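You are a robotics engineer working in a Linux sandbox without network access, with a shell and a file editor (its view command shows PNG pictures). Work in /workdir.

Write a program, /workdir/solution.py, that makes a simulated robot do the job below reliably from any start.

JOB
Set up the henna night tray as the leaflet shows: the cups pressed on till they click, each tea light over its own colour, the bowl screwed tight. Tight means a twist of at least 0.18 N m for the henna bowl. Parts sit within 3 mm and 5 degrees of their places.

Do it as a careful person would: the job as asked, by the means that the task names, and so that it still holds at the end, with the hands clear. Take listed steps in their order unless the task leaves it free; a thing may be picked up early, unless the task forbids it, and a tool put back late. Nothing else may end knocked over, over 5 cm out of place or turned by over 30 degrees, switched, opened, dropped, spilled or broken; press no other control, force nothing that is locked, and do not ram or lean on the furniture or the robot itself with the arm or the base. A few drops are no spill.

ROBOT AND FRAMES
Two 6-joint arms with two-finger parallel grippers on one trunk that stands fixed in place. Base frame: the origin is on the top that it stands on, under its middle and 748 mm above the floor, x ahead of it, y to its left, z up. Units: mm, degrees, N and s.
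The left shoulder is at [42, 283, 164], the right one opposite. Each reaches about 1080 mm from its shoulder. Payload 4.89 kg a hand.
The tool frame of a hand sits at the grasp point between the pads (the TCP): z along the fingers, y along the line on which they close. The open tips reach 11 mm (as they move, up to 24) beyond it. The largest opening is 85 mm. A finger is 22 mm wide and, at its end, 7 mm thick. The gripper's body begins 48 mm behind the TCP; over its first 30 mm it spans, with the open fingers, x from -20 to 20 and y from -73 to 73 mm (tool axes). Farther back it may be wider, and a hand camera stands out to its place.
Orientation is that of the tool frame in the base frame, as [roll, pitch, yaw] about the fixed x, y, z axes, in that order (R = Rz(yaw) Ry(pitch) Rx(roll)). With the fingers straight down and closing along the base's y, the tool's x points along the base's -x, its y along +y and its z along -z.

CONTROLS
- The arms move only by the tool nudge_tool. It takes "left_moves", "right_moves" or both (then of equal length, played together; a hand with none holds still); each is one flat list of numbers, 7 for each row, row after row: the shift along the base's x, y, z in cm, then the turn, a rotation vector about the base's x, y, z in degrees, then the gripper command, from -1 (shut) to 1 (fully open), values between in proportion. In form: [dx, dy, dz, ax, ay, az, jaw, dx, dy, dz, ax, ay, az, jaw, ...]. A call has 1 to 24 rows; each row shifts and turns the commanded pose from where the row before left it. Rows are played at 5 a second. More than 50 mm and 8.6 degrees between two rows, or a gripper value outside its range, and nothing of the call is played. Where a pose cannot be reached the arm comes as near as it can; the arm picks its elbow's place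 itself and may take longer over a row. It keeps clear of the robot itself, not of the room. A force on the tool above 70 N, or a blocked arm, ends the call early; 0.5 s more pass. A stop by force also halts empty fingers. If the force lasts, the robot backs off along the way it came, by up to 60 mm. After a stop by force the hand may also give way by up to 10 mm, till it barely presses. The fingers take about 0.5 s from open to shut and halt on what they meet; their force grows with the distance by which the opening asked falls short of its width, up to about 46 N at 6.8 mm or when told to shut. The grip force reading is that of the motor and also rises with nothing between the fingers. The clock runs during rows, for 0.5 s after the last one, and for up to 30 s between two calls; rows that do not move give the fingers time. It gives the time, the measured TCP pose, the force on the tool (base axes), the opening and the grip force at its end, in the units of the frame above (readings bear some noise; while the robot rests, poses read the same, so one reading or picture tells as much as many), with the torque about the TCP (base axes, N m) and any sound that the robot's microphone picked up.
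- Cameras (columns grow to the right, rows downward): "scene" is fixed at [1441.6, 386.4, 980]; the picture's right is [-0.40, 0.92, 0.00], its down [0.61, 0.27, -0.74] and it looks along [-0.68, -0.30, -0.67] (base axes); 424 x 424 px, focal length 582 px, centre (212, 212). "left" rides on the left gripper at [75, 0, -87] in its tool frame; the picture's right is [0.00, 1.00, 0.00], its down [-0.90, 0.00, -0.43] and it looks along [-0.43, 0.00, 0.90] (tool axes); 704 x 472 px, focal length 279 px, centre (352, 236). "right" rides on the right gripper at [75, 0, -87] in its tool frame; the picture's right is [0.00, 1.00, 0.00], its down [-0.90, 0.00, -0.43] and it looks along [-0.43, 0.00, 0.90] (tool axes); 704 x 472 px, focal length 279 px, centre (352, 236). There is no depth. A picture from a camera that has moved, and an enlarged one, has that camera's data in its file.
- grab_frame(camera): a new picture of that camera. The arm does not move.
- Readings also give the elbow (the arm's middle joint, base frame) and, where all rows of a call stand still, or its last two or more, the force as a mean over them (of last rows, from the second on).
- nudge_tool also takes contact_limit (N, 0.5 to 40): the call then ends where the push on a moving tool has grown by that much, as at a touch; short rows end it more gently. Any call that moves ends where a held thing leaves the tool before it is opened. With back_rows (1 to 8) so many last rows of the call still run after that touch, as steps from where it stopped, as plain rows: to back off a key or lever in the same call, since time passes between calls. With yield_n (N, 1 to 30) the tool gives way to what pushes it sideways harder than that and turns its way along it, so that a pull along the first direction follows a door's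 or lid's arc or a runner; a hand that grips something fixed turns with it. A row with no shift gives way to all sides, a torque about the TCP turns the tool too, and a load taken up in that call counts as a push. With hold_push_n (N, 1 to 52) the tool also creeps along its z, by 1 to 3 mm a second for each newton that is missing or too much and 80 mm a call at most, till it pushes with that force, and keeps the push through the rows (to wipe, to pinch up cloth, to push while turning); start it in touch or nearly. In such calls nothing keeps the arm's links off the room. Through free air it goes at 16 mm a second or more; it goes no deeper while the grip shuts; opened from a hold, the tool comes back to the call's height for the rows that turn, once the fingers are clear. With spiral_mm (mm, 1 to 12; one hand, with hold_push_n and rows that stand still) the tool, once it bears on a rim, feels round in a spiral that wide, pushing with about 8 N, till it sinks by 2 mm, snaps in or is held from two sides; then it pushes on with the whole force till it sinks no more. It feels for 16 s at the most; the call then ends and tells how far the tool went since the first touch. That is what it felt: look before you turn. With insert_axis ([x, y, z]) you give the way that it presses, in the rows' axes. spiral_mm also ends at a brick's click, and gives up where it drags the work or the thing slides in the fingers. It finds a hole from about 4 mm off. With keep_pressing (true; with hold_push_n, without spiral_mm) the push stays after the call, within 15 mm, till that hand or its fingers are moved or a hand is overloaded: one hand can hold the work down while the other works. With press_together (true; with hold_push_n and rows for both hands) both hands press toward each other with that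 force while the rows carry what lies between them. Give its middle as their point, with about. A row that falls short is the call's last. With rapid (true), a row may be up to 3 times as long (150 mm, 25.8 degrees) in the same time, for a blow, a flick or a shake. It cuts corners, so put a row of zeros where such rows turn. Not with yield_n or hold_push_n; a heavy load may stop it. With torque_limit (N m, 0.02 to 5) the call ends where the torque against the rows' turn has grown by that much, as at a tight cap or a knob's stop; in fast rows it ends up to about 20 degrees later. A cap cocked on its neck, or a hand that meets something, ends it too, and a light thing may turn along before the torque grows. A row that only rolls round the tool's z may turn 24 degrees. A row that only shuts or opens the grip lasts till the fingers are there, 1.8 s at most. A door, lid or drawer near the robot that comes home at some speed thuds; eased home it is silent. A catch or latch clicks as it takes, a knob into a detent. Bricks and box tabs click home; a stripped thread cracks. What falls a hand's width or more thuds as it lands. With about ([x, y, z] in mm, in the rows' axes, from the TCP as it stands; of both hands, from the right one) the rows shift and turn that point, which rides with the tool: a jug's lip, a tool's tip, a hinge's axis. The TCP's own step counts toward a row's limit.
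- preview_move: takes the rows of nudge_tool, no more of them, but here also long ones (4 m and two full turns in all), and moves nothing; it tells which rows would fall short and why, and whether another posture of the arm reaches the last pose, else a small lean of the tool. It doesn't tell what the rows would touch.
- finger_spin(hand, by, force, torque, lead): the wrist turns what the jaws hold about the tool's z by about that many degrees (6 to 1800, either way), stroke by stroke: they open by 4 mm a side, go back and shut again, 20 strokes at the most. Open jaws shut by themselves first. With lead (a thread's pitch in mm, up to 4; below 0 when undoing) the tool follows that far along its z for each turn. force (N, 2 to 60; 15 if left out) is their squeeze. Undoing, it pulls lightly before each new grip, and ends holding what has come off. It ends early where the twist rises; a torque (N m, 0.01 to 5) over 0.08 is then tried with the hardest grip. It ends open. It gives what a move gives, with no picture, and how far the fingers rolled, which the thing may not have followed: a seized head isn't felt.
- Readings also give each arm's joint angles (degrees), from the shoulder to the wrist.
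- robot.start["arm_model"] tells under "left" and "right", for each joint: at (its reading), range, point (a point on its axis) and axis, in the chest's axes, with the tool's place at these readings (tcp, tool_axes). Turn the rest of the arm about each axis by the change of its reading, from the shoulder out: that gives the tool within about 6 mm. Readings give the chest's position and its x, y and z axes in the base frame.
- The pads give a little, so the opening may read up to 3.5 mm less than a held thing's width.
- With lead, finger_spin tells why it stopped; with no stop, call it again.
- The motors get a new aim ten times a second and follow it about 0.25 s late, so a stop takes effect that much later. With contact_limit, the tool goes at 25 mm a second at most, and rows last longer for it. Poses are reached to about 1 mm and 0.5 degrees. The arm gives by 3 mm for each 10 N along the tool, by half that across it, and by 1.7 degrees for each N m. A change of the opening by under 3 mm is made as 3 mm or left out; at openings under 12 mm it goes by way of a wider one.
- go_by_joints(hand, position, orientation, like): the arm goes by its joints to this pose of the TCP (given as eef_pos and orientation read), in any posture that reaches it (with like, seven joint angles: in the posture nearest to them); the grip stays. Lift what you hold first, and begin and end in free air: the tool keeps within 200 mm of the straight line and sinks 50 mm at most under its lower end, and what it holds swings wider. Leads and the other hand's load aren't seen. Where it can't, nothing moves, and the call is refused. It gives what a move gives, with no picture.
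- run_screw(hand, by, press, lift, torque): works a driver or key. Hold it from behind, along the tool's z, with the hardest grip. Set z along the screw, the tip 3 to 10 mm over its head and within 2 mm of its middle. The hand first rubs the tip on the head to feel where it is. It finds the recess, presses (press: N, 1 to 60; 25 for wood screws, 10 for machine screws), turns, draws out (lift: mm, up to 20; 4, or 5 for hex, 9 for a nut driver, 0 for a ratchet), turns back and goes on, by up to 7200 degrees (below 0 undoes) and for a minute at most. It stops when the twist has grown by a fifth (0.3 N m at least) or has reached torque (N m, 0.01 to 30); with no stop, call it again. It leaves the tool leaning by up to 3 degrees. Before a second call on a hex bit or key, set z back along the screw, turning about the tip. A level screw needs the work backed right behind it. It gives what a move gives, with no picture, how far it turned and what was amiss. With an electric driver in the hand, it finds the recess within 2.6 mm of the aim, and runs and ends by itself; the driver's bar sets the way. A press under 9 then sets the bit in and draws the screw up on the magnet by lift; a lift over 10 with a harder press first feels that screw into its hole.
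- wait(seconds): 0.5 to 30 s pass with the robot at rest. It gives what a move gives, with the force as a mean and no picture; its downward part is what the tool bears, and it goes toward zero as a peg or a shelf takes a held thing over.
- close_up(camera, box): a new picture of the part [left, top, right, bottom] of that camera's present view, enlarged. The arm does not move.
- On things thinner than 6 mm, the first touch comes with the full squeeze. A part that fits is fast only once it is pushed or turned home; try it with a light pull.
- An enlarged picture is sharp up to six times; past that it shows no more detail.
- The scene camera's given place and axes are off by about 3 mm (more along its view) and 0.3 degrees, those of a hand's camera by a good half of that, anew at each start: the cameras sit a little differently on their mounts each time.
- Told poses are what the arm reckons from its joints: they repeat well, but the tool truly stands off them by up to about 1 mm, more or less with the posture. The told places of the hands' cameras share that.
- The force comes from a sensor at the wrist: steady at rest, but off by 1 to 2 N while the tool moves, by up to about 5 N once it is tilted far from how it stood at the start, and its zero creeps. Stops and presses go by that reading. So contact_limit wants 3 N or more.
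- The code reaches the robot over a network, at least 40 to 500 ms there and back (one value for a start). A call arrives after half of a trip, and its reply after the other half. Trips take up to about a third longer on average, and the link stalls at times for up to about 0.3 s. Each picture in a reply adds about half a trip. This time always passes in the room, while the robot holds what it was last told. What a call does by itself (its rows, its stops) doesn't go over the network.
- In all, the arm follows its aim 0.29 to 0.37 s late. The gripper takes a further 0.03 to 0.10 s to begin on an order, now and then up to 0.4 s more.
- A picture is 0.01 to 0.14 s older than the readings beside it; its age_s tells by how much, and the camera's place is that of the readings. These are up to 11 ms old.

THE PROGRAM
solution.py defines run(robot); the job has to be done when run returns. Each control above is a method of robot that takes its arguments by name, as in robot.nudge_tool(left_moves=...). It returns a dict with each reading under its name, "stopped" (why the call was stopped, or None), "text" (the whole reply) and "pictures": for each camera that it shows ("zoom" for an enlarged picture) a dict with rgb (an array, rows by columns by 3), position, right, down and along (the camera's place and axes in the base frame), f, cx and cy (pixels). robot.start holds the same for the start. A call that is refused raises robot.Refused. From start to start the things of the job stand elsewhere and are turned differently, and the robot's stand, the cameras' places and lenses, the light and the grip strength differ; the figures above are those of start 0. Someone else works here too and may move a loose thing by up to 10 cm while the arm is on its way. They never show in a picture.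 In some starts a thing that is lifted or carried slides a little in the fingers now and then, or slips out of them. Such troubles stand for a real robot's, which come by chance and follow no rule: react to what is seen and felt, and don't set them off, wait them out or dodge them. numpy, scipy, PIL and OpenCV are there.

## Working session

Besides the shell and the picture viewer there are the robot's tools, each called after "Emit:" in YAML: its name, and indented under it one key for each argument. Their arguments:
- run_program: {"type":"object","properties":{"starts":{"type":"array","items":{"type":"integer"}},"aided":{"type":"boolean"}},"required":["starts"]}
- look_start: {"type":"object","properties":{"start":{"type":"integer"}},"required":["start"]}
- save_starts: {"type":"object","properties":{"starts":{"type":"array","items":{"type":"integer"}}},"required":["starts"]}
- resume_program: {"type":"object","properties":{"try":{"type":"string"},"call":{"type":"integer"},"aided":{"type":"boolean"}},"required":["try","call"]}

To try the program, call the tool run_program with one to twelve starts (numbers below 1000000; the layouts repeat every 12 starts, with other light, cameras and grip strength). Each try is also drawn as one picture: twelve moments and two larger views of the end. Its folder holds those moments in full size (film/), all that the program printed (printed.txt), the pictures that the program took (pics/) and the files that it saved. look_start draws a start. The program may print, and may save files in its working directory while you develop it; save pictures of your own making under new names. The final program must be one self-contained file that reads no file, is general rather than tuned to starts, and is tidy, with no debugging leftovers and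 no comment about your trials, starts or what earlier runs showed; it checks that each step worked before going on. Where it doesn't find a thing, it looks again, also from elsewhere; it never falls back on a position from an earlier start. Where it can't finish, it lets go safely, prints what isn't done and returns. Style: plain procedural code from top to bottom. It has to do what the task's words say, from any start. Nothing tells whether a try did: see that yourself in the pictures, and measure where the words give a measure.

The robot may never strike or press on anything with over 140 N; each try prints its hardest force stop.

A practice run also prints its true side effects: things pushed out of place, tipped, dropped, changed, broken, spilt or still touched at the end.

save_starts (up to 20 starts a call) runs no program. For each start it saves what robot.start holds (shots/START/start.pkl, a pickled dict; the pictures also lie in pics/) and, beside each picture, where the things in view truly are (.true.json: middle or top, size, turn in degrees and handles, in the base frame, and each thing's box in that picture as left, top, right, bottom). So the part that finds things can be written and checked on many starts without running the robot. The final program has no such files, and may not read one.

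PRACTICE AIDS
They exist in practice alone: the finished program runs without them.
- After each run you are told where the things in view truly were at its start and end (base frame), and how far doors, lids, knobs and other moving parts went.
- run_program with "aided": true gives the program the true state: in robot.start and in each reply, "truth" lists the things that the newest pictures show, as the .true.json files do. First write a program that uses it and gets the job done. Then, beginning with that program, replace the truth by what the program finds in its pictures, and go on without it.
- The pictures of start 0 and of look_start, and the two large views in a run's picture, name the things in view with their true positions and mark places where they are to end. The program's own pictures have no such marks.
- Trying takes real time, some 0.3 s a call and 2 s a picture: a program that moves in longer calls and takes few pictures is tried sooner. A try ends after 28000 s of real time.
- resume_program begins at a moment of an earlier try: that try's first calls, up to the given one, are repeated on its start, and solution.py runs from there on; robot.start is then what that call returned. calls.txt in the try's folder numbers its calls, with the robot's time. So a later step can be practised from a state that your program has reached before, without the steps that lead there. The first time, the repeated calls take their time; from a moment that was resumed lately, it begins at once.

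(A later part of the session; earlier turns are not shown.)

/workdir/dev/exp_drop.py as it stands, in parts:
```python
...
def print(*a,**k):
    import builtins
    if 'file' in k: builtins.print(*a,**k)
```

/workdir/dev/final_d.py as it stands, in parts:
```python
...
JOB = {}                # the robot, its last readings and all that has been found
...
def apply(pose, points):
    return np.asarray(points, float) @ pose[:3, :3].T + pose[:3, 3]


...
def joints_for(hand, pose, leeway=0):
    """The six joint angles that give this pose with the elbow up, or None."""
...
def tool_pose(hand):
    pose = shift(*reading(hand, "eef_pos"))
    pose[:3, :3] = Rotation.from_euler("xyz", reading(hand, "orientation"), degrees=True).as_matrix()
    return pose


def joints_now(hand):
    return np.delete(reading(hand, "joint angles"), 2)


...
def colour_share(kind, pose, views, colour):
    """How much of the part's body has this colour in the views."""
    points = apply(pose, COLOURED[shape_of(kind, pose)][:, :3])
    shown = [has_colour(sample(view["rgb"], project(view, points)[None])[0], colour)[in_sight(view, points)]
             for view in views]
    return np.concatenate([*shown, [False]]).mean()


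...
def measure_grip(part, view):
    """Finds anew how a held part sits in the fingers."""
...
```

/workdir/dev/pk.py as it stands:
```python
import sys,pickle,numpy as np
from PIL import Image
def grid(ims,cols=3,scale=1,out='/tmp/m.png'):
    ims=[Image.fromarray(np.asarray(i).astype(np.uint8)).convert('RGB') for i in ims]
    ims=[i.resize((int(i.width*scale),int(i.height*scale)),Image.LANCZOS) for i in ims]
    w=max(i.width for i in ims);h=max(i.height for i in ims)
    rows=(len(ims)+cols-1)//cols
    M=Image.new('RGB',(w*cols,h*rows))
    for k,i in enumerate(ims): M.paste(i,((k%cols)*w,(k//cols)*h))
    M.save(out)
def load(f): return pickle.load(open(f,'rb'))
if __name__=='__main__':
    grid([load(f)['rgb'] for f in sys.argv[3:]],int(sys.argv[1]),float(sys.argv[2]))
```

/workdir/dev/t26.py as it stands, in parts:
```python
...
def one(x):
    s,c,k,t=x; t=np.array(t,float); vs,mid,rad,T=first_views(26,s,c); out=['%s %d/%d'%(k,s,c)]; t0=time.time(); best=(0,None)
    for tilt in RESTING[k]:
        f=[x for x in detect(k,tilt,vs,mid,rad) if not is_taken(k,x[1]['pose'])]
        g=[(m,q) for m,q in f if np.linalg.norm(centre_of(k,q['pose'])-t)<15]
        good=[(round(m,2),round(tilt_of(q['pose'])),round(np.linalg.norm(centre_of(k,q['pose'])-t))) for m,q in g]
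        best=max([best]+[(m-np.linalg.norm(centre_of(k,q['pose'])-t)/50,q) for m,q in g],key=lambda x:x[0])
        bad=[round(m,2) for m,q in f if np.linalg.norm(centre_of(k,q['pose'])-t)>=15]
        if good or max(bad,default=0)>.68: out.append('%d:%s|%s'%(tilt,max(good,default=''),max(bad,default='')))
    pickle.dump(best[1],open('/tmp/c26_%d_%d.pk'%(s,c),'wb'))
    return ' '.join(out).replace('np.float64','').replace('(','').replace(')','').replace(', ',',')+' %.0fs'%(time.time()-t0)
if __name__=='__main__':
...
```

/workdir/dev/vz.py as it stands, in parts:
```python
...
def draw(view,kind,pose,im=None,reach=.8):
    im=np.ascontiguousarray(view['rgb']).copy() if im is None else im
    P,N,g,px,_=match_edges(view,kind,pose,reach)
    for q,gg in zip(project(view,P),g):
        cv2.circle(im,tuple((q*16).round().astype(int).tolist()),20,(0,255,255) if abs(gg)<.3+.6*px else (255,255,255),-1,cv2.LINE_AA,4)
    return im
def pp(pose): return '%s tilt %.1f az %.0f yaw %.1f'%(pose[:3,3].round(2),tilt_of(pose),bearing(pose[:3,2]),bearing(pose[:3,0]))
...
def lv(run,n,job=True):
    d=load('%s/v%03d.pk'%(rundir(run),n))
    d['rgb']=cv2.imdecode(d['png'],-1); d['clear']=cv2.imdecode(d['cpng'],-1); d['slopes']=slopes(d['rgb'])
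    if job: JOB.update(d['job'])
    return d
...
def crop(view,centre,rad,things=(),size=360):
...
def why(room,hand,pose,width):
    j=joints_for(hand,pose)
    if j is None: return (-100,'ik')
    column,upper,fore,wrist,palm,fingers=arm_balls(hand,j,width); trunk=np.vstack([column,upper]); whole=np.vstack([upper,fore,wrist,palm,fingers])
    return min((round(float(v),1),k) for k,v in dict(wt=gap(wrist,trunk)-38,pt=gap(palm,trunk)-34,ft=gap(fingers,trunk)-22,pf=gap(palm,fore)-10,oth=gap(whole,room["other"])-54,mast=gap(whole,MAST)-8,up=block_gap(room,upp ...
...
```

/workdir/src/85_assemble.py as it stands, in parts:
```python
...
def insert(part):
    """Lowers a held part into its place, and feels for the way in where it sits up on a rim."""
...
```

```bash
cd /workdir; cat > /tmp/t.py <<'EOF'
import sys; sys.path.insert(0,'dev')
from vz import *
rows=[]
for s,ns in (('234',(100,101,102,103)),('238',(95,96,97,98))):
    ims=[]
    for n in ns:
        v=lv((54,s),n)
        try: nxt=load('runs/054_start%s/v%03d.pk'%(s,n+1))['job']
        except Exception: nxt=load('runs/054_start%s/ck_16.pk'%s)[0]
        if n==ns[-1]: nxt=load('runs/054_start%s/ck_16.pk'%s)[0]
        im=np.ascontiguousarray(v['rgb']).copy()
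        for p,q in zip(JOB['parts'],nxt['parts']):
            if p['kind']=='cone' and p['state']=='held': im=draw(v,'cone',tool_pose(p['hand'])@q['grip'],im)
            if p['kind']=='cone' and p.get('step')==15 and p['state']=='set': im=draw(v,'cone head',q['pose'],im)
        ims.append(cv2.resize(im,(420,420*im.shape[0]//im.shape[1])))
    h=max(i.shape[0] for i in ims); rows.append(np.hstack([np.pad(i,((0,h-i.shape[0]),(0,0),(0,0))) for i in ims]))
cv2.imwrite('/tmp/a.png',np.vstack(rows)[...,::-1])
st,(room,hand,start,goal,width,ld)=load('runs/054_start229/nopath_5.pk'); JOB.update(st)
print(joints_now('left'),joints_for('left',start,4),joints_for('left',goal),why(room,hand,start,width),why(room,hand,goal,width),pp(JOB['leaflet']))
EOF
./py /tmp/t.py; grep -n "v9[3-7] " runs/054_start238/log.txt | cut -c1-250 | sed -n '1,60p' | grep -v "measure_tray" | tail -32
```

```text
[157.3 -95.2 117.1  21.9  90.1 157.4] [-96.98 -47.48 131.94  84.45  89.97 -96.88] [ 22.3 -10.   30.   20.   90.   -0. ] (10.8, 'up') (62.3, 'pf') [281.04 115.84  -5.4 ] tilt 0.0 az -67 yaw 89.6
518:[334 v93 768s r1107]    . nudge_ l 10 {'contact_limit': 15} [589.9, 170.3, 72.4] [-176.2, -48.1, 122.0] F [-1.1, 1.5, 0.2] Mz -0.03 w 41.2 0.0 
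519:[334 v93 768s r1107] > back_off (right)
520:[334 v93 768s r1107] > seek (cone)
521:[334 v93 768s r1108] = choose_grasp ((<cone green loose [521.8, 266.9, 2.7] t84.3/-55 y-82.0>), [-0.0, -52.0, 0.0] t0.0/0 y-90.0) -> (<cone green loose [521.8, 266.9, 2.7] t84.3/-55 y-82.0>, left, [-76.5, -0.0, 89.7] t132.0/0 y-0.0, None)  
522:[334 v93 768s r1108] > pick (<cone green loose [521.8, 266.9, 2.7] t84.3/-55 y-82.0>, left, [-76.5, -0.0, 89.7] t132.0/0 y-0.0)
523:[335 v93 774s r1111]    . nudge_ l 24  [588.3, 172.4, 125.6] [160.2, 33.1, -85.0] F [-0.2, 0.9, 0.4] Mz 0.01 w 41.2 0.1 
524:[336 v93 776s r1112]    . nudge_ l 7  [588.0, 172.7, 74.3] [176.1, 36.1, -57.8] F [-0.7, 1.2, 0.7] Mz 0.01 w 40.9 0.2 
525:[337 v94 776s r1113] = measure (<cone green loose [521.5, 267.4, 4.4] t84.8/-55 y-98.8>, left, 103) -> 1.01 borne 0.78 
526:[338 v94 780s r1115]    . nudge_ l 9 {'contact_limit': 5.0} [589.0, 173.9, 30.2] [173.5, 36.4, -59.4] F [-0.5, 1.5, 0.8] Mz 0.05 w 40.9 0.1 
527:[339 v95 780s r1116] = measure (<cone green loose [522.9, 264.2, -0.8] t81.4/-54 y-73.6>, left, 103) -> 2.76 borne 0.92 
528:[340 v95 781s r1117]    . nudge_ l 1 {'contact_limit': 5.0} [589.4, 172.2, 32.3] [176.6, 33.6, -57.1] F [-0.2, 1.4, -0.5] Mz 0.04 w 41.2 0.0 
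529:[341 v96 781s r1118] = measure (<cone green loose [523.0, 262.3, -6.7] t77.9/-54 y-79.9>, left, 103) -> 0.55 borne 0.85 
530:[342 v96 783s r1120]    . nudge_ l 1  [589.4, 172.1, 32.4] [176.6, 33.6, -57.1] F [-1.1, 1.0, 0.0] Mz -0.04 w 22.9 18.1 
531:[343 v96 784s r1121]    . nudge_ l 2  [589.5, 172.4, 45.3] [176.6, 33.6, -57.1] F [-0.8, 1.0, -0.4] Mz -0.03 w 22.9 17.6 
532:[343 v96 784s r1121] > line_up (<cone green held [523.0, 262.3, -6.7] t77.9/-54 y-79.9>, [-0.0, -52.0, 0.0] t0.0/0 y-90.0)
533:[344 v96 790s r1126]    . nudge_ l 24  [596.2, -14.6, 199.0] [176.9, -43.6, -162.5] F [0.3, 1.2, -0.5] Mz 0.1 w 22.9 17.9 
534:[345 v96 791s r1127]    . nudge_ l 2  [596.0, -20.3, 199.0] [-178.9, -44.3, -166.8] F [0.1, 1.7, -0.3] Mz 0.16 w 22.9 17.5 
536:[346 v97 791s r1128] = measure_grip (<cone green held [523.0, 262.3, -6.7] t77.9/-54 y-79.9>, v97) -> None borne 0.72 [-71.6, 0.7, 94.6] t135.6/-0 y3.9
537:[347 v97 793s r1129]    . nudge_ l 2  [596.4, -20.9, 189.4] [-179.6, -44.4, -166.3] F [0.4, 1.3, -0.5] Mz 0.12 w 22.9 17.9 
538:[348 v97 794s r1131]    . nudge_ l 17 {'contact_limit': 5} [596.3, -21.1, 186.8] [-179.6, -44.4, -166.3] F [0.5, 1.0, -0.3] Mz 0.09 w 22.9 17.7 ['stopped in row 3 (left hand): TOUCH']
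539:[349 v97 796s r1134]    . nudge_ l 24 {'contact_limit': 5} [596.3, -21.1, 186.8] [-179.6, -44.4, -166.3] F [0.6, 1.0, -0.4] Mz 0.08 w 22.9 17.2 ['stopped in row 3 (left hand): TOUCH']
540:[350 v97 797s r1137]    . nudge_ l 24 {'contact_limit': 9} [596.3, -21.1, 186.8] [-179.6, -44.4, -166.3] F [0.7, 1.1, -0.3] Mz 0.09 w 22.9 17.2 ['stopped in row 4 (left hand): TOUCH']
541:[351 v97 814s r1177]    . nudge_ l 3 {'hold_push_n': 8, 'spiral_mm': 1.5, 'insert_axis': [0, 0, -1]} [595.5, -21.4, 184.3] [-179.7, -44.5, -165.2] F [0.3, 1.1, 5.2] Mz 0.01 w 22.3 18.6 ['the left tool went since the first touch: [-0.5, -0.2, -2.5
542:[352 v97 816s r1179]    . nudge_ l 3  [595.4, -21.8, 185.0] [-179.7, -44.5, -166.3] F [0.2, 1.0, -0.6] Mz 0.08 w 22.3 18.1 
543:[353 v97 817s r1182]    . nudge_ l 24 {'contact_limit': 5} [595.1, -21.6, 184.3] [-179.7, -44.6, -166.2] F [0.7, 1.3, 0.6] Mz 0.11 w 22.3 18.3 ['stopped in row 4 (left hand): TOUCH']
544:[354 v97 828s r1204]    . nudge_ l 3 {'hold_push_n': 8, 'spiral_mm': 2.5, 'insert_axis': [0, 0, -1]} [597.7, -19.2, 107.0] [179.5, -42.2, -166.2] F [1.1, 1.3, 1.1] Mz 0.11 w 22.3 18.6 ['the left tool went since the first touch: [2.4, 2.6, -77.0]'
545:[355 v97 829s r1207]    . nudge_ l 3  [597.5, -19.3, 109.2] [179.5, -42.3, -166.2] F [0.4, 1.0, -0.6] Mz 0.08 w 22.3 17.7 
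546:[356 v97 830s r1208]    . nudge_ l 4 {'contact_limit': 5} [597.5, -19.3, 114.0] [179.5, -42.3, -166.2] F [0.1, 0.6, -0.7] Mz 0.04 w 22.3 18.0 
547:[356 v97 830s r1208] LOWER [-5.87 -3.44 -4.94]
548:[356 v97 830s r1208] > let_go (left, set)
549:[357 v97 832s r1210]    . nudge_ l 1  [597.1, -19.1, 113.9] [179.3, -41.8, -165.6] F [0.3, 0.8, 0.2] Mz 0.04 w 41.2 0.3 
550:[358 v97 833s r1212]    . nudge_ l 4  [597.2, -18.9, 154.0] [179.4, -41.7, -165.6] F [0.7, 1.0, -1.4] Mz 0.06 w 41.2 0.1 
```

View /tmp/a.png

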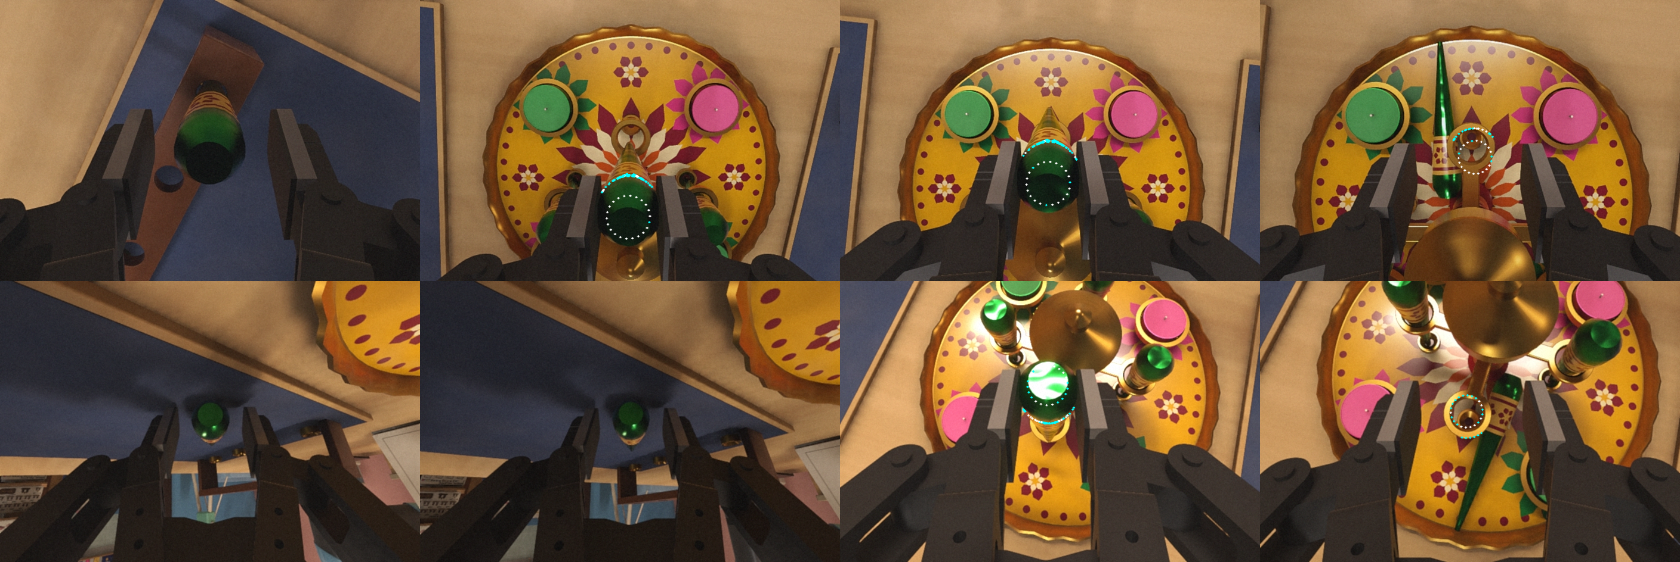

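```bash
cd /workdir; cat > dev/cones.py <<'EOF'
from vz import *
import re,os
def cases():
    out=[]
    for d in sorted(glob.glob('runs/0[2-9]*_start*')):
        if int(d[5:8])<22 or not os.path.exists(d+'/log.txt') or not glob.glob(d+'/v*.pk'): continue
        run=(int(d[5:8]),d.split('start')[1]); cur=None
        for l in open(d+'/log.txt'):
            if '> line_up (<cone' in l: cur=dict(run=run,views=[],borne=[],grips=[],spiral=0,lower=None,seat=[]); out.append(cur)
            elif '> line_up' in l or '> pick' in l: cur=None
            if cur is None: continue
            m=re.search(r'= measure_grip .*v(\d+)\) -> None borne ([\d.]+) (.*)',l)
            if m: cur['views'].append(int(m[1])); cur['borne'].append(float(m[2])); cur['grips'].append(m[3].strip())
            if 'spiral_mm' in l: cur['spiral']+=1
            if 'LOWER' in l: cur['lower']=np.array(l.split('[')[-1].strip(']\n').split(),float); cur['last']=prev
            m=re.search(r'v(\d+) .*SEAT (\w+) cone \[(.*)\] (\S+) (\S+)',l)
            if m: cur['seat'].append((int(m[1]),m[2],np.array(m[3].split(),float),float(m[4]),float(m[5])))
            prev=l
    return out
if __name__=='__main__':
    C=[c for c in cases() if c['lower'] is not None]; print(len(C))
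    L=np.array([c['lower'] for c in C]); print('z',np.percentile(L[:,2],[0,1,2,5,25,50,75,95,99,100])); print('xy',np.percentile(np.hypot(*L[:,:2].T),[50,90,95,99,100]))
    print('borne',np.percentile([c['borne'][0] for c in C],[0,2,5,10,25,50,75]))
    sh=[]
    for c in C:
        s=None
        if c['seat']:
            v=lv(c['run'],c['seat'][0][0]); p=max((p for p in JOB['parts'] if p['state']=='set' and p['kind']=='cone'),key=lambda p:p.get('step',0))
            s=colour_share('cone',JOB['tray']@p['place'],[v],'green'); sh.append(s)
        if c['lower'][2]<-2 or c['spiral'] or (s or 0)<.4: print(c['run'],c['views'],c['borne'],[g.split(']')[1].split('/')[0] for g in c['grips']],c['spiral'],c['lower'],'TOUCH' in c['last'],[(x[1],x[2][2],x[4]) for x in c['seat']][:1],round(s or 0,2))
    print(np.percentile(sh,[0,1,2,5,25,50]))
EOF
./py dev/cones.py | sed 's/np.float64//g'; cat > /tmp/t.py <<'EOF'
import sys; sys.path.insert(0,'dev')
from vz import *
ims=[]
for s,n in (('234',101),('234',102),('238',97)):
    v=lv((54,s),n); p=next(p for p in JOB['parts'] if p['state']=='held'); tool=tool_pose(p['hand']); a=tool@p['grip']
    measure_grip(p,v); b=tool@p['grip']
    ims.append(np.vstack([crop(v,apply(a,(0,0,85)),30,[('cone',x)],420) for x in (a,b)]))
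cv2.imwrite('/tmp/a.png',np.hstack(ims)[...,::-1])
EOF
./py /tmp/t.py
```

```text
215
z [-4.94 -4.3  -2.02 -1.35 -0.89 -0.62 -0.31  0.56  2.15  2.7 ]
xy [0.58 1.07 1.14 1.46 6.8 ]
borne [0.58 0.66 0.7  0.72 0.74 0.77 0.8 ]
(22, '38') [87] [0.86] [' t179.6'] 0 [-0.09 -0.02 -0.55] True [] 0
(22, '38') [91] [0.78] [' t179.8'] 0 [-0.08 -0.23 -0.95] True [] 0
(22, '38') [95] [0.78] [' t179.0'] 0 [ 0.5   0.   -0.33] True [] 0
(22, '38') [99] [0.74] [' t179.5'] 0 [ 1.16  0.2  -0.31] True [] 0
(22, '40') [87] [0.68] [' t179.9'] 0 [ 0.6   0.58 -0.41] True [] 0
(22, '40') [91] [0.76] [' t178.3'] 0 [-0.06  0.5  -0.19] True [] 0
(22, '40') [95] [0.72] [' t179.6'] 0 [ 0.22 -0.04 -1.14] True [] 0
(22, '40') [99] [0.84] [' t179.5'] 0 [-0.12 -0.03 -0.59] True [] 0
(22, '47') [93] [0.75] [' t179.8'] 0 [-0.59  0.49 -1.18] True [] 0
(22, '47') [97] [0.78] [' t179.2'] 0 [-0.1  -0.33 -1.48] True [] 0
(22, '47') [101] [0.79] [' t179.4'] 0 [ 0.37  0.31 -0.57] True [] 0
(22, '47') [106] [0.74] [' t179.8'] 0 [ 0.55  0.01 -0.84] True [] 0
(22, '50') [90] [0.78] [' t179.1'] 0 [-0.29  0.33 -0.63] True [] 0
(22, '50') [94] [0.8] [' t178.7'] 0 [ 0.13 -0.57  0.16] True [] 0
(22, '50') [103] [0.76] [' t179.7'] 0 [ 0.12  0.33 -0.31] True [] 0
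(22, '50') [107] [0.77] [' t179.2'] 0 [ 0.05  0.01 -0.83] True [] 0
(22, '54') [91] [0.83] [' t179.8'] 0 [ 0.15 -0.31 -0.19] True [] 0
(22, '54') [95] [0.67] [' t179.5'] 0 [-0.46 -0.36 -0.65] True [] 0
(22, '54') [99] [0.73] [' t179.1'] 0 [ 0.4  -0.32  2.24] True [] 0
(22, '54') [103] [0.73] [' t167.8'] 0 [ 0.45 -0.35 -0.66] True [] 0
(22, '56') [84] [0.8] [' t179.5'] 0 [-0.71  0.53 -0.53] True [] 0
(22, '56') [88] [0.84] [' t179.6'] 0 [ 0.38 -0.29 -0.91] True [] 0
(22, '56') [92] [0.76] [' t179.6'] 0 [ 0.17 -0.55 -0.75] True [] 0
(22, '56') [96] [0.85] [' t179.4'] 0 [ 0.08 -0.94 -0.32] True [] 0
(22, '67') [86] [0.74] [' t179.5'] 0 [ 0.2  -0.3   1.08] True [] 0
(22, '67') [90] [0.75] [' t179.7'] 0 [-0.14  0.67 -1.7 ] True [] 0
(22, '67') [94] [0.74] [' t168.4'] 0 [ 0.14 -0.2  -1.06] True [] 0
(22, '67') [98] [0.72] [' t167.3'] 0 [ 0.9  -0.03 -2.12] True [] 0
(22, '68') [83] [0.72] [' t179.6'] 0 [-0.61  0.11 -0.88] True [] 0
(22, '68') [87] [0.66] [' t176.7'] 0 [-0.52 -0.37  2.55] True [] 0
(22, '68') [91] [0.74] [' t179.7'] 0 [-0.31  0.45 -1.06] True [] 0
(22, '68') [95] [0.82] [' t179.2'] 0 [-0.23 -0.28 -0.78] True [] 0
(26, '0') [105] [0.75] [' t179.2'] 0 [ 0.13 -0.04 -0.57] True [] 0
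(26, '5') [100] [0.58] [' t174.8'] 0 [-0.99  0.43 -4.33] False [('False', (-4.33), 0.43)] 0
(28, '107') [103] [0.67] [' t176.6'] 1 [-0.72  0.84  1.07] True [('True', (1.84), 0.77)] 0.94
(33, '94') [132] [0.74] [' t134.8'] 0 [-1.01  0.88 -4.93] False [('True', (0.15), 0.76)] 0
(44, '208') [98] [0.7] [' t175.6'] 1 [0.4  0.93 0.97] True [('True', (2.61), 0.73)] 0.94
(54, '234') [101, 102] [0.76, 0.84] [' t155.2', ' t155.2'] 0 [-0.81 -0.09 -4.12] False [('True', (2.96), 0.54)] 0
(54, '238') [97] [0.72] [' t135.6'] 2 [-5.87 -3.44 -4.94] False [('True', (3.08), 0.71)] 0
[0.   0.   0.58 0.94 0.94 0.94]
```

View /tmp/a.png

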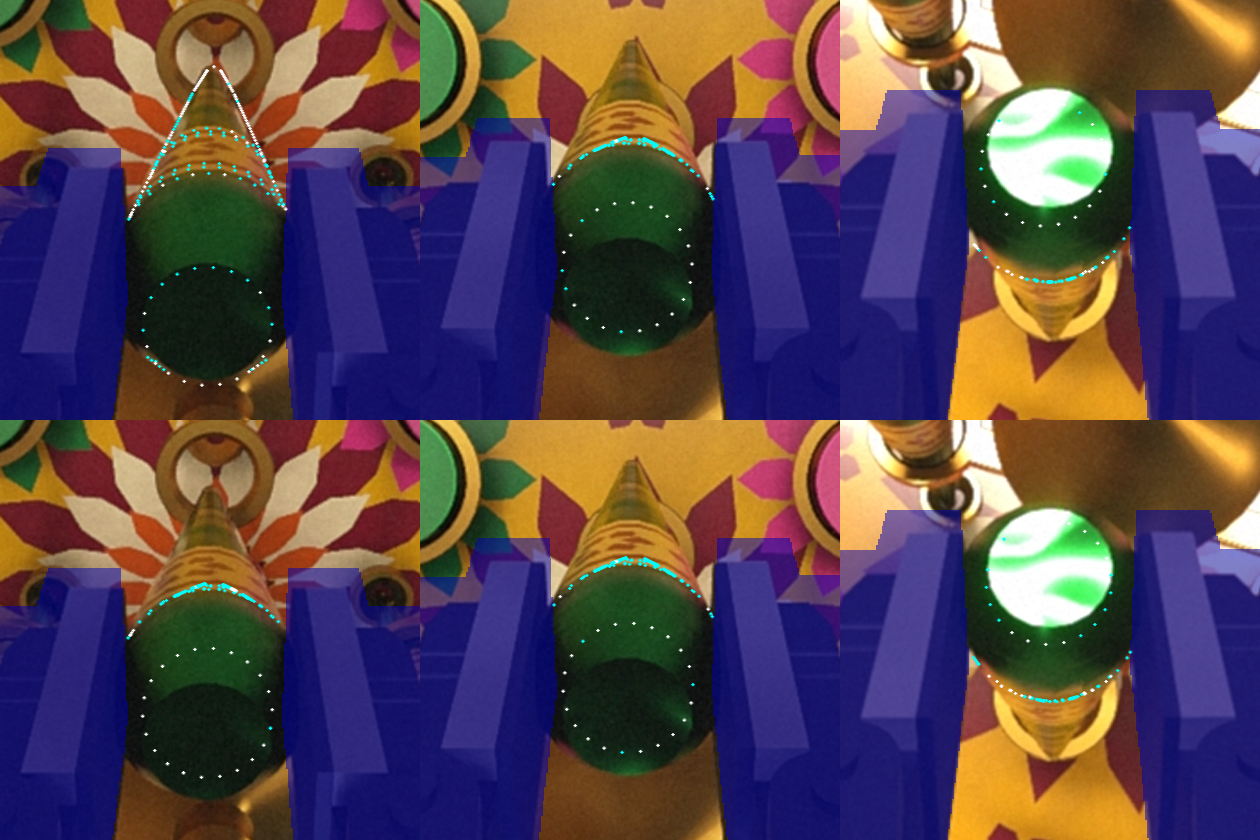

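```bash
cd /workdir && wc -l src/*.py && cat src/60_arm.py src/64_move.py
```

```text
   17 src/10_head.py
   37 src/20_shapes.py
   75 src/30_geom.py
  109 src/40_outline.py
  128 src/50_vision.py
   56 src/60_arm.py
  130 src/62_room.py
  223 src/64_move.py
   60 src/66_look.py
  229 src/70_survey.py
  285 src/72_search.py
  346 src/80_handle.py
  135 src/82_leaflet.py
  225 src/85_assemble.py
   67 src/90_run.py
 2122 total

# ---------------------------------------------------------------- the arms
# The left arm is the mirror image of the right one, so all is reckoned for the right.

HANDS = ("left", "right")
OTHER = {"left": "right", "right": "left"}
MIRROR = {"left": np.diag([1.0, -1, 1, 1]), "right": np.eye(4)}
SHOULDER = np.array([60.0, -420.0, 164.1])
UPPER_ARM, FOREARM, WRIST_ASIDE, WRIST_AHEAD, HAND_LENGTH = 425.0, 392.0, 134.0, 100.0, 242.0
JOINT_LIMITS = np.array([(-165, 165), (-90, 107), (20, 162), (-60, 268), (15, 165), (-170, 170)])
HAND_CAMERA = shift(75, 0, -87.3) @ turn(y=-25.46) @ turn(z=90)


def joints_for(hand, pose, leeway=0):
    """The six joint angles that give this pose with the elbow up, or None."""
    pose = MIRROR[hand] @ pose @ MIRROR[hand]
    axis = pose[:3, 2]
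    wrist = pose[:3, 3] - HAND_LENGTH * axis - SHOULDER
    if np.hypot(*wrist[:2]) < WRIST_ASIDE + 10:
        return None
    pan = bearing(wrist) - np.degrees(np.arcsin(WRIST_ASIDE / np.hypot(*wrist[:2])))
    ahead, aside = turn(z=pan)[:3, :2].T
    link = unit(np.cross(axis, aside))
    out, up = (wrist - WRIST_AHEAD * link) @ ahead, wrist[2] - WRIST_AHEAD * link[2]
    bend = (out ** 2 + up ** 2 - UPPER_ARM ** 2 - FOREARM ** 2) / (2 * UPPER_ARM * FOREARM)
    if abs(bend) > 1:
        return None
    elbow = np.arccos(bend)
    lift = np.arctan2(out, up) - np.arctan2(FOREARM * np.sin(elbow), UPPER_ARM + FOREARM * bend)
    pitch = lift + elbow + np.arctan2(link[2], link @ ahead)
    roll = np.arctan2(link @ pose[:3, 1], -link @ pose[:3, 0])
    joints = np.r_[pan, np.degrees([lift, elbow, pitch, np.arccos(axis @ aside), roll])]
    low, high = JOINT_LIMITS.T
    return joints if ((joints > low - leeway) & (joints < high + leeway)).all() else None


def link_frames(hand, joints):
    """The frames at the shoulder, the elbow, the wrist and the TCP."""
    pan, lift, bend, pitch, lean, roll = joints
    shoulder = shift(*SHOULDER) @ turn(z=pan) @ turn(y=lift)
    elbow = shoulder @ shift(z=UPPER_ARM) @ turn(y=bend)
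    wrist = elbow @ shift(z=FOREARM) @ turn(y=-pitch)
    tool = (wrist @ shift(WRIST_AHEAD, WRIST_ASIDE) @ turn(x=90 - lean) @ turn(y=180)
            @ shift(z=HAND_LENGTH) @ turn(z=roll))
    return [MIRROR[hand] @ frame for frame in (shoulder, elbow, wrist, tool @ MIRROR[hand])]


def tip_reach(width):
    """How far the finger tips reach beyond the TCP at this opening."""
    return np.sqrt(57 ** 2 - (width / 2 - 6) ** 2) - 33


def pointing_down(position, yaw):
    """The tool pose with the fingers down and the camera toward this bearing."""
    return shift(*position) @ turn(z=yaw) @ turn(x=180)


# ---------------------------------------------------------------- moving

class Setback(Exception):
    """A step went otherwise than planned."""


def command(control, **arguments):
    try:
        reply = getattr(JOB["robot"], control)(**arguments)
    except JOB["robot"].Refused as refusal:
        raise Setback(f"{control} was refused: {refusal}") from refusal
    if "left_eef_pos" in reply:
        JOB["reading"] = reply
    return reply


def reading(hand, name):
    return np.array(JOB["reading"][f"{hand}_{name}"], float)


def tool_pose(hand):
    pose = shift(*reading(hand, "eef_pos"))
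    pose[:3, :3] = Rotation.from_euler("xyz", reading(hand, "orientation"), degrees=True).as_matrix()
    return pose


def joints_now(hand):
    return np.delete(reading(hand, "joint angles"), 2)


def held_by(hand):
    return next((p for p in JOB["parts"] if p["state"] == "held" and p["hand"] == hand), None)


def rows_for(hand, poses):
    jaw = JOB["jaw"][hand] / 42.5 - 1
    steps = [difference(a, b) / (10, 10, 10, 1, 1, 1) for a, b in zip([JOB["aim"][hand], *poses], poses)]
    return {f"{hand}_moves": [float(number) for step in steps for number in (*step, jaw)]}


def play(hand, poses, **options):
    """Leads the tool through the poses, a row each, and keeps track of the commanded pose."""
    for first in range(0, len(poses), 24):
        batch = poses[first:first + 24]
        reply = command("nudge_tool", **rows_for(hand, batch), **options)
        miss = difference(batch[-1], tool_pose(hand))
        if not reply["stopped"] and np.linalg.norm(reading(hand, "contact_force")) > 4:
            JOB["aim"][hand] = batch[-1]
        elif reply["stopped"] or np.abs(miss).max() > 2.5:
            JOB["aim"][hand] = tool_pose(hand)
        else:
            JOB["aim"][hand] = nudged(batch[-1], 0.3 * miss, batch[-1][:3, 3])
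        if reply["stopped"] or np.abs(miss).max() > 8:
            break
    return reply


def glide(hand, goal, step=20.0, **options):
    """Moves the tool in a straight line, by step mm a row at most."""
    start = JOB["aim"][hand]
    way = difference(start, goal)
    count = int(max(np.linalg.norm(way[:3]) / step, np.linalg.norm(way[3:]) / 6)) + 1
    return play(hand, [nudged(start, way * (k + 1) / count, start[:3, 3]) for k in range(count)], **options)


def set_jaw(hand, width):
    JOB["jaw"][hand] = float(np.clip(width, 0, 85))
    return play(hand, [JOB["aim"][hand]])


def leg(hand, start, goal, straight):
    """Closely spaced poses to the goal, led by the joints or with the TCP on a straight line."""
    first, last = joints_for(hand, start, 4), joints_for(hand, goal)
    if first is None or last is None:
        return None
    shares = np.linspace(0, 1, 9)
    for _ in range(2):
        poses = [link_frames(hand, first + share * (last - first))[3] for share in shares]
        if straight:
            poses = [placed(start[:3, 3] + share * (goal - start)[:3, 3], pose)
                     for share, pose in zip(shares, poses)]
        if len(shares) == 9:
            steps = np.array([difference(a, b) for a, b in zip(poses, poses[1:])]).reshape(-1, 2, 3)
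            shares = np.linspace(0, 1, int(8 * (np.linalg.norm(steps, axis=2) / (15, 3.8)).max()) + 2)
    return poses[1:]


def load_balls(kind, grip):
    """A held part in the tool's frame, with some room round it."""
    model = MODELS[kind]
    points = np.vstack([model["edges"][::4, :3], model["flanks"][::4, :3]])
    return np.c_[apply(grip, points), np.full(len(points), 8)]


def lifted(hand, pose, height):
    """The pose at this height, drawn toward the shoulder as far as it takes to stay in reach."""
    inward = unit((apply(MIRROR[hand], SHOULDER) - pose[:3, 3]) * (1, 1, 0))
    poses = [shift(*pull * inward) @ shift(z=height - pose[2, 3]) @ pose for pull in range(0, 120, 8)]
    return next((pose for pose in poses if joints_for(hand, pose) is not None), poses[0])


def level_routes(hand, start, goal, lowest):
    """Ways that go up, across and down, as (corners, whether straight), the lowest first."""
    if np.linalg.norm((goal - start)[:3, 3]) < 40:
        yield [], True
    for height in np.arange(np.clip(max(start[2, 3], goal[2, 3]), lowest, 260), 600, 15):
        corners = [lifted(hand, pose, max(height, pose[2, 3])) for pose in (start, goal)]
        yield from ((corners, straight) for straight in (True, False))


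def detours(hand, start, goal):
    """Ways by random corners, which stray farther and farther."""
    random = np.random.default_rng(0)
    joints, change = joints_for(hand, start, 4), joints_for(hand, goal) - joints_for(hand, start, 4)
    for scope in np.linspace(0.2, 1, 200):
        first, last = (shift(*random.normal(0, 15 * scope, 2), random.uniform(0, 200 * scope))
                       @ pose @ shift(z=-random.uniform(0, 60 * scope))
                       if pose[2, 3] < 400 else pose for pose in (start, goal))
        shares = 0.5 + random.uniform(-0.6, 0.6, 3).repeat((1, 4, 1))
        middle = link_frames(hand, joints + shares * change + random.normal(0, 12 * scope, 6))[3]
        yield [first, shift(z=random.uniform(0, 150 * scope)) @ middle, last], False


def find_path(room, hand, start, goal, width, load=None):
    """The legs of a clear way from start to goal, with a wide margin if it can be had, or None."""
    def is_clear(pose, margin, enough):
        least = min(spare - 1 + max(0, np.linalg.norm((pose - end)[:3, 3]) - 60) / 25
                    for end, spare in ends)
        margin = min(margin, *(apart(pose[:3, 3], end[:3, 3]) / 2 for end, _ in ends))
        return clearance(room, hand, pose, width, load, margin) >= min(enough, least)

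    ends = [(end, max(clearance(room, hand, end, width, load), -15)) for end in (start, goal)]
    if ends[1][1] < -3 or joints_for(hand, start, 4) is None:
        return None
    level = list(level_routes(hand, start, goal, JOB["table"] + (130 if load is None else 0)))
    for *demands, routes in ((16, 6, level), (8, 6, level), (8, 6, detours(hand, start, goal)),
                             (0, 6, level), (4, 2, level), (4, 2, detours(hand, start, goal))):
        for corners, straight in routes:
            legs, stops = [], [start, *corners, goal]
            for a, b in zip(stops, stops[1:]):
                if np.abs(difference(a, b)).max() > 0.01:
                    legs.append(leg(hand, a, b, straight or a is start or b is goal))
                    if legs[-1] is None or not all(is_clear(pose, *demands) for pose in legs[-1]):
                        break
            else:
                return legs
    return None


def ease_away(hand, width, load):
    """Moves a hand that the robot's own body holds up a little way toward more room."""
    def room_at(pose):
        limbs = arm_balls(hand, joints_for(hand, pose), width)
        return body_gap(room, limbs) + 3 * min(clearance(room, hand, pose, width, load), 0)

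    room, start = surroundings(hand), JOB["aim"][hand]
    poses = [shift(*20 * heading(angle) + rise * UP) @ start
             for rise in (0, 10) for angle in range(0, 360, 20)]
    poses = [pose for pose in poses if joints_for(hand, pose) is not None]
    glide(hand, max(poses, key=room_at, default=start), 5, contact_limit=8)


def travel(hand, goal, retries=2):
    """Takes the tool, with what it holds, to the goal by a clear way."""
    part = held_by(hand)
    load = load_balls(part["kind"], part["grip"]) if part else None
    width = max(float(reading(hand, "width")), JOB["jaw"][hand])
    legs = find_path(surroundings(hand), hand, JOB["aim"][hand], goal, width, load)
    if legs is None and not part and width > JOB["jaw"][hand] + 2:
        set_jaw(hand, JOB["jaw"][hand])
        legs = find_path(surroundings(hand), hand, JOB["aim"][hand], goal, float(reading(hand, "width")))
    if legs is None:
        JOB["barred"][hand].append(goal)
        raise Setback(f"no clear way for the {hand} hand")
    poses = [JOB["aim"][hand]]
    for points in legs:
        for pose, following in zip(points, points[1:]):
            step = np.linalg.norm(difference(poses[-1], following).reshape(2, 3), axis=1)
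            if step[0] > (32 if part else 48) or step[1] > 8.3:
                poses.append(pose)
        poses += [points[-1]] * 2
    reply = play(hand, poses[1:] or [goal])
    if reply["stopped"]:
        raise Setback(f"the {hand} hand did not arrive ({reply['stopped']})")
    if np.abs(difference(goal, tool_pose(hand))).max() > 4:
        nearest = np.argmin([np.linalg.norm(difference(pose, tool_pose(hand))) for pose in poses])
        held_up = "would meet" in reply["text"]
        if held_up:
            ease_away(hand, width, load)
        JOB["barred"][hand] += poses[nearest + 1:][:1]
        if not (held_up and retries):
            raise Setback(f"the {hand} hand did not arrive (out of reach)")
        travel(hand, goal, retries - 1)


def rest_joints(hand):
    """The arm stretched upward, its shoulder turned from the mats as far as the leaflet allows."""
    room, now = surroundings(hand), joints_now(hand)[0]
    best, home = (-np.inf, now), packed(leaflet_blocks(JOB.get("leaflet home", JOB["leaflet"])).values())
    for step in (-5, 5):
        for pan in np.arange(now, 100 if step > 0 else -145, step):
            upper = arm_balls(hand, (pan, -10, 30, 20, 90, 0), 0)[1]
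            if block_gap(room, upper) < 8 and pan != now:
                break
            shoulder = apply(link_frames(hand, (pan, 0, 0, 0, 0, 0))[0], (0, 150, 0))
            away = min([380] + [apart(shoulder, mat[0][:3, 3]) for mat in JOB["mats"]])
            spare = min(block_gap(room, upper), block_gap(home, upper), 20)
            best = max(best, (away + 2 * spare - 0.2 * abs(pan - 20), pan))
    return np.array([best[1], -10, 30, 20, 90, 0])


def park(hand):
    rest = link_frames(hand, rest_joints(hand))[3]
    if np.linalg.norm((rest - JOB["aim"][hand])[:3, 3]) > 30:
        travel(hand, rest)


def raise_hand(hand, swing):
    """Lifts the hand over all on the table by the forearm alone, and turns it about its axis."""
    pan, lift, bend, _, _, roll = joints_now(hand)
    bend = np.clip(60 - lift, 25, bend)
    glide(hand, link_frames(hand, (pan, lift, bend, lift + bend, 90, roll + swing))[3], 40)
```

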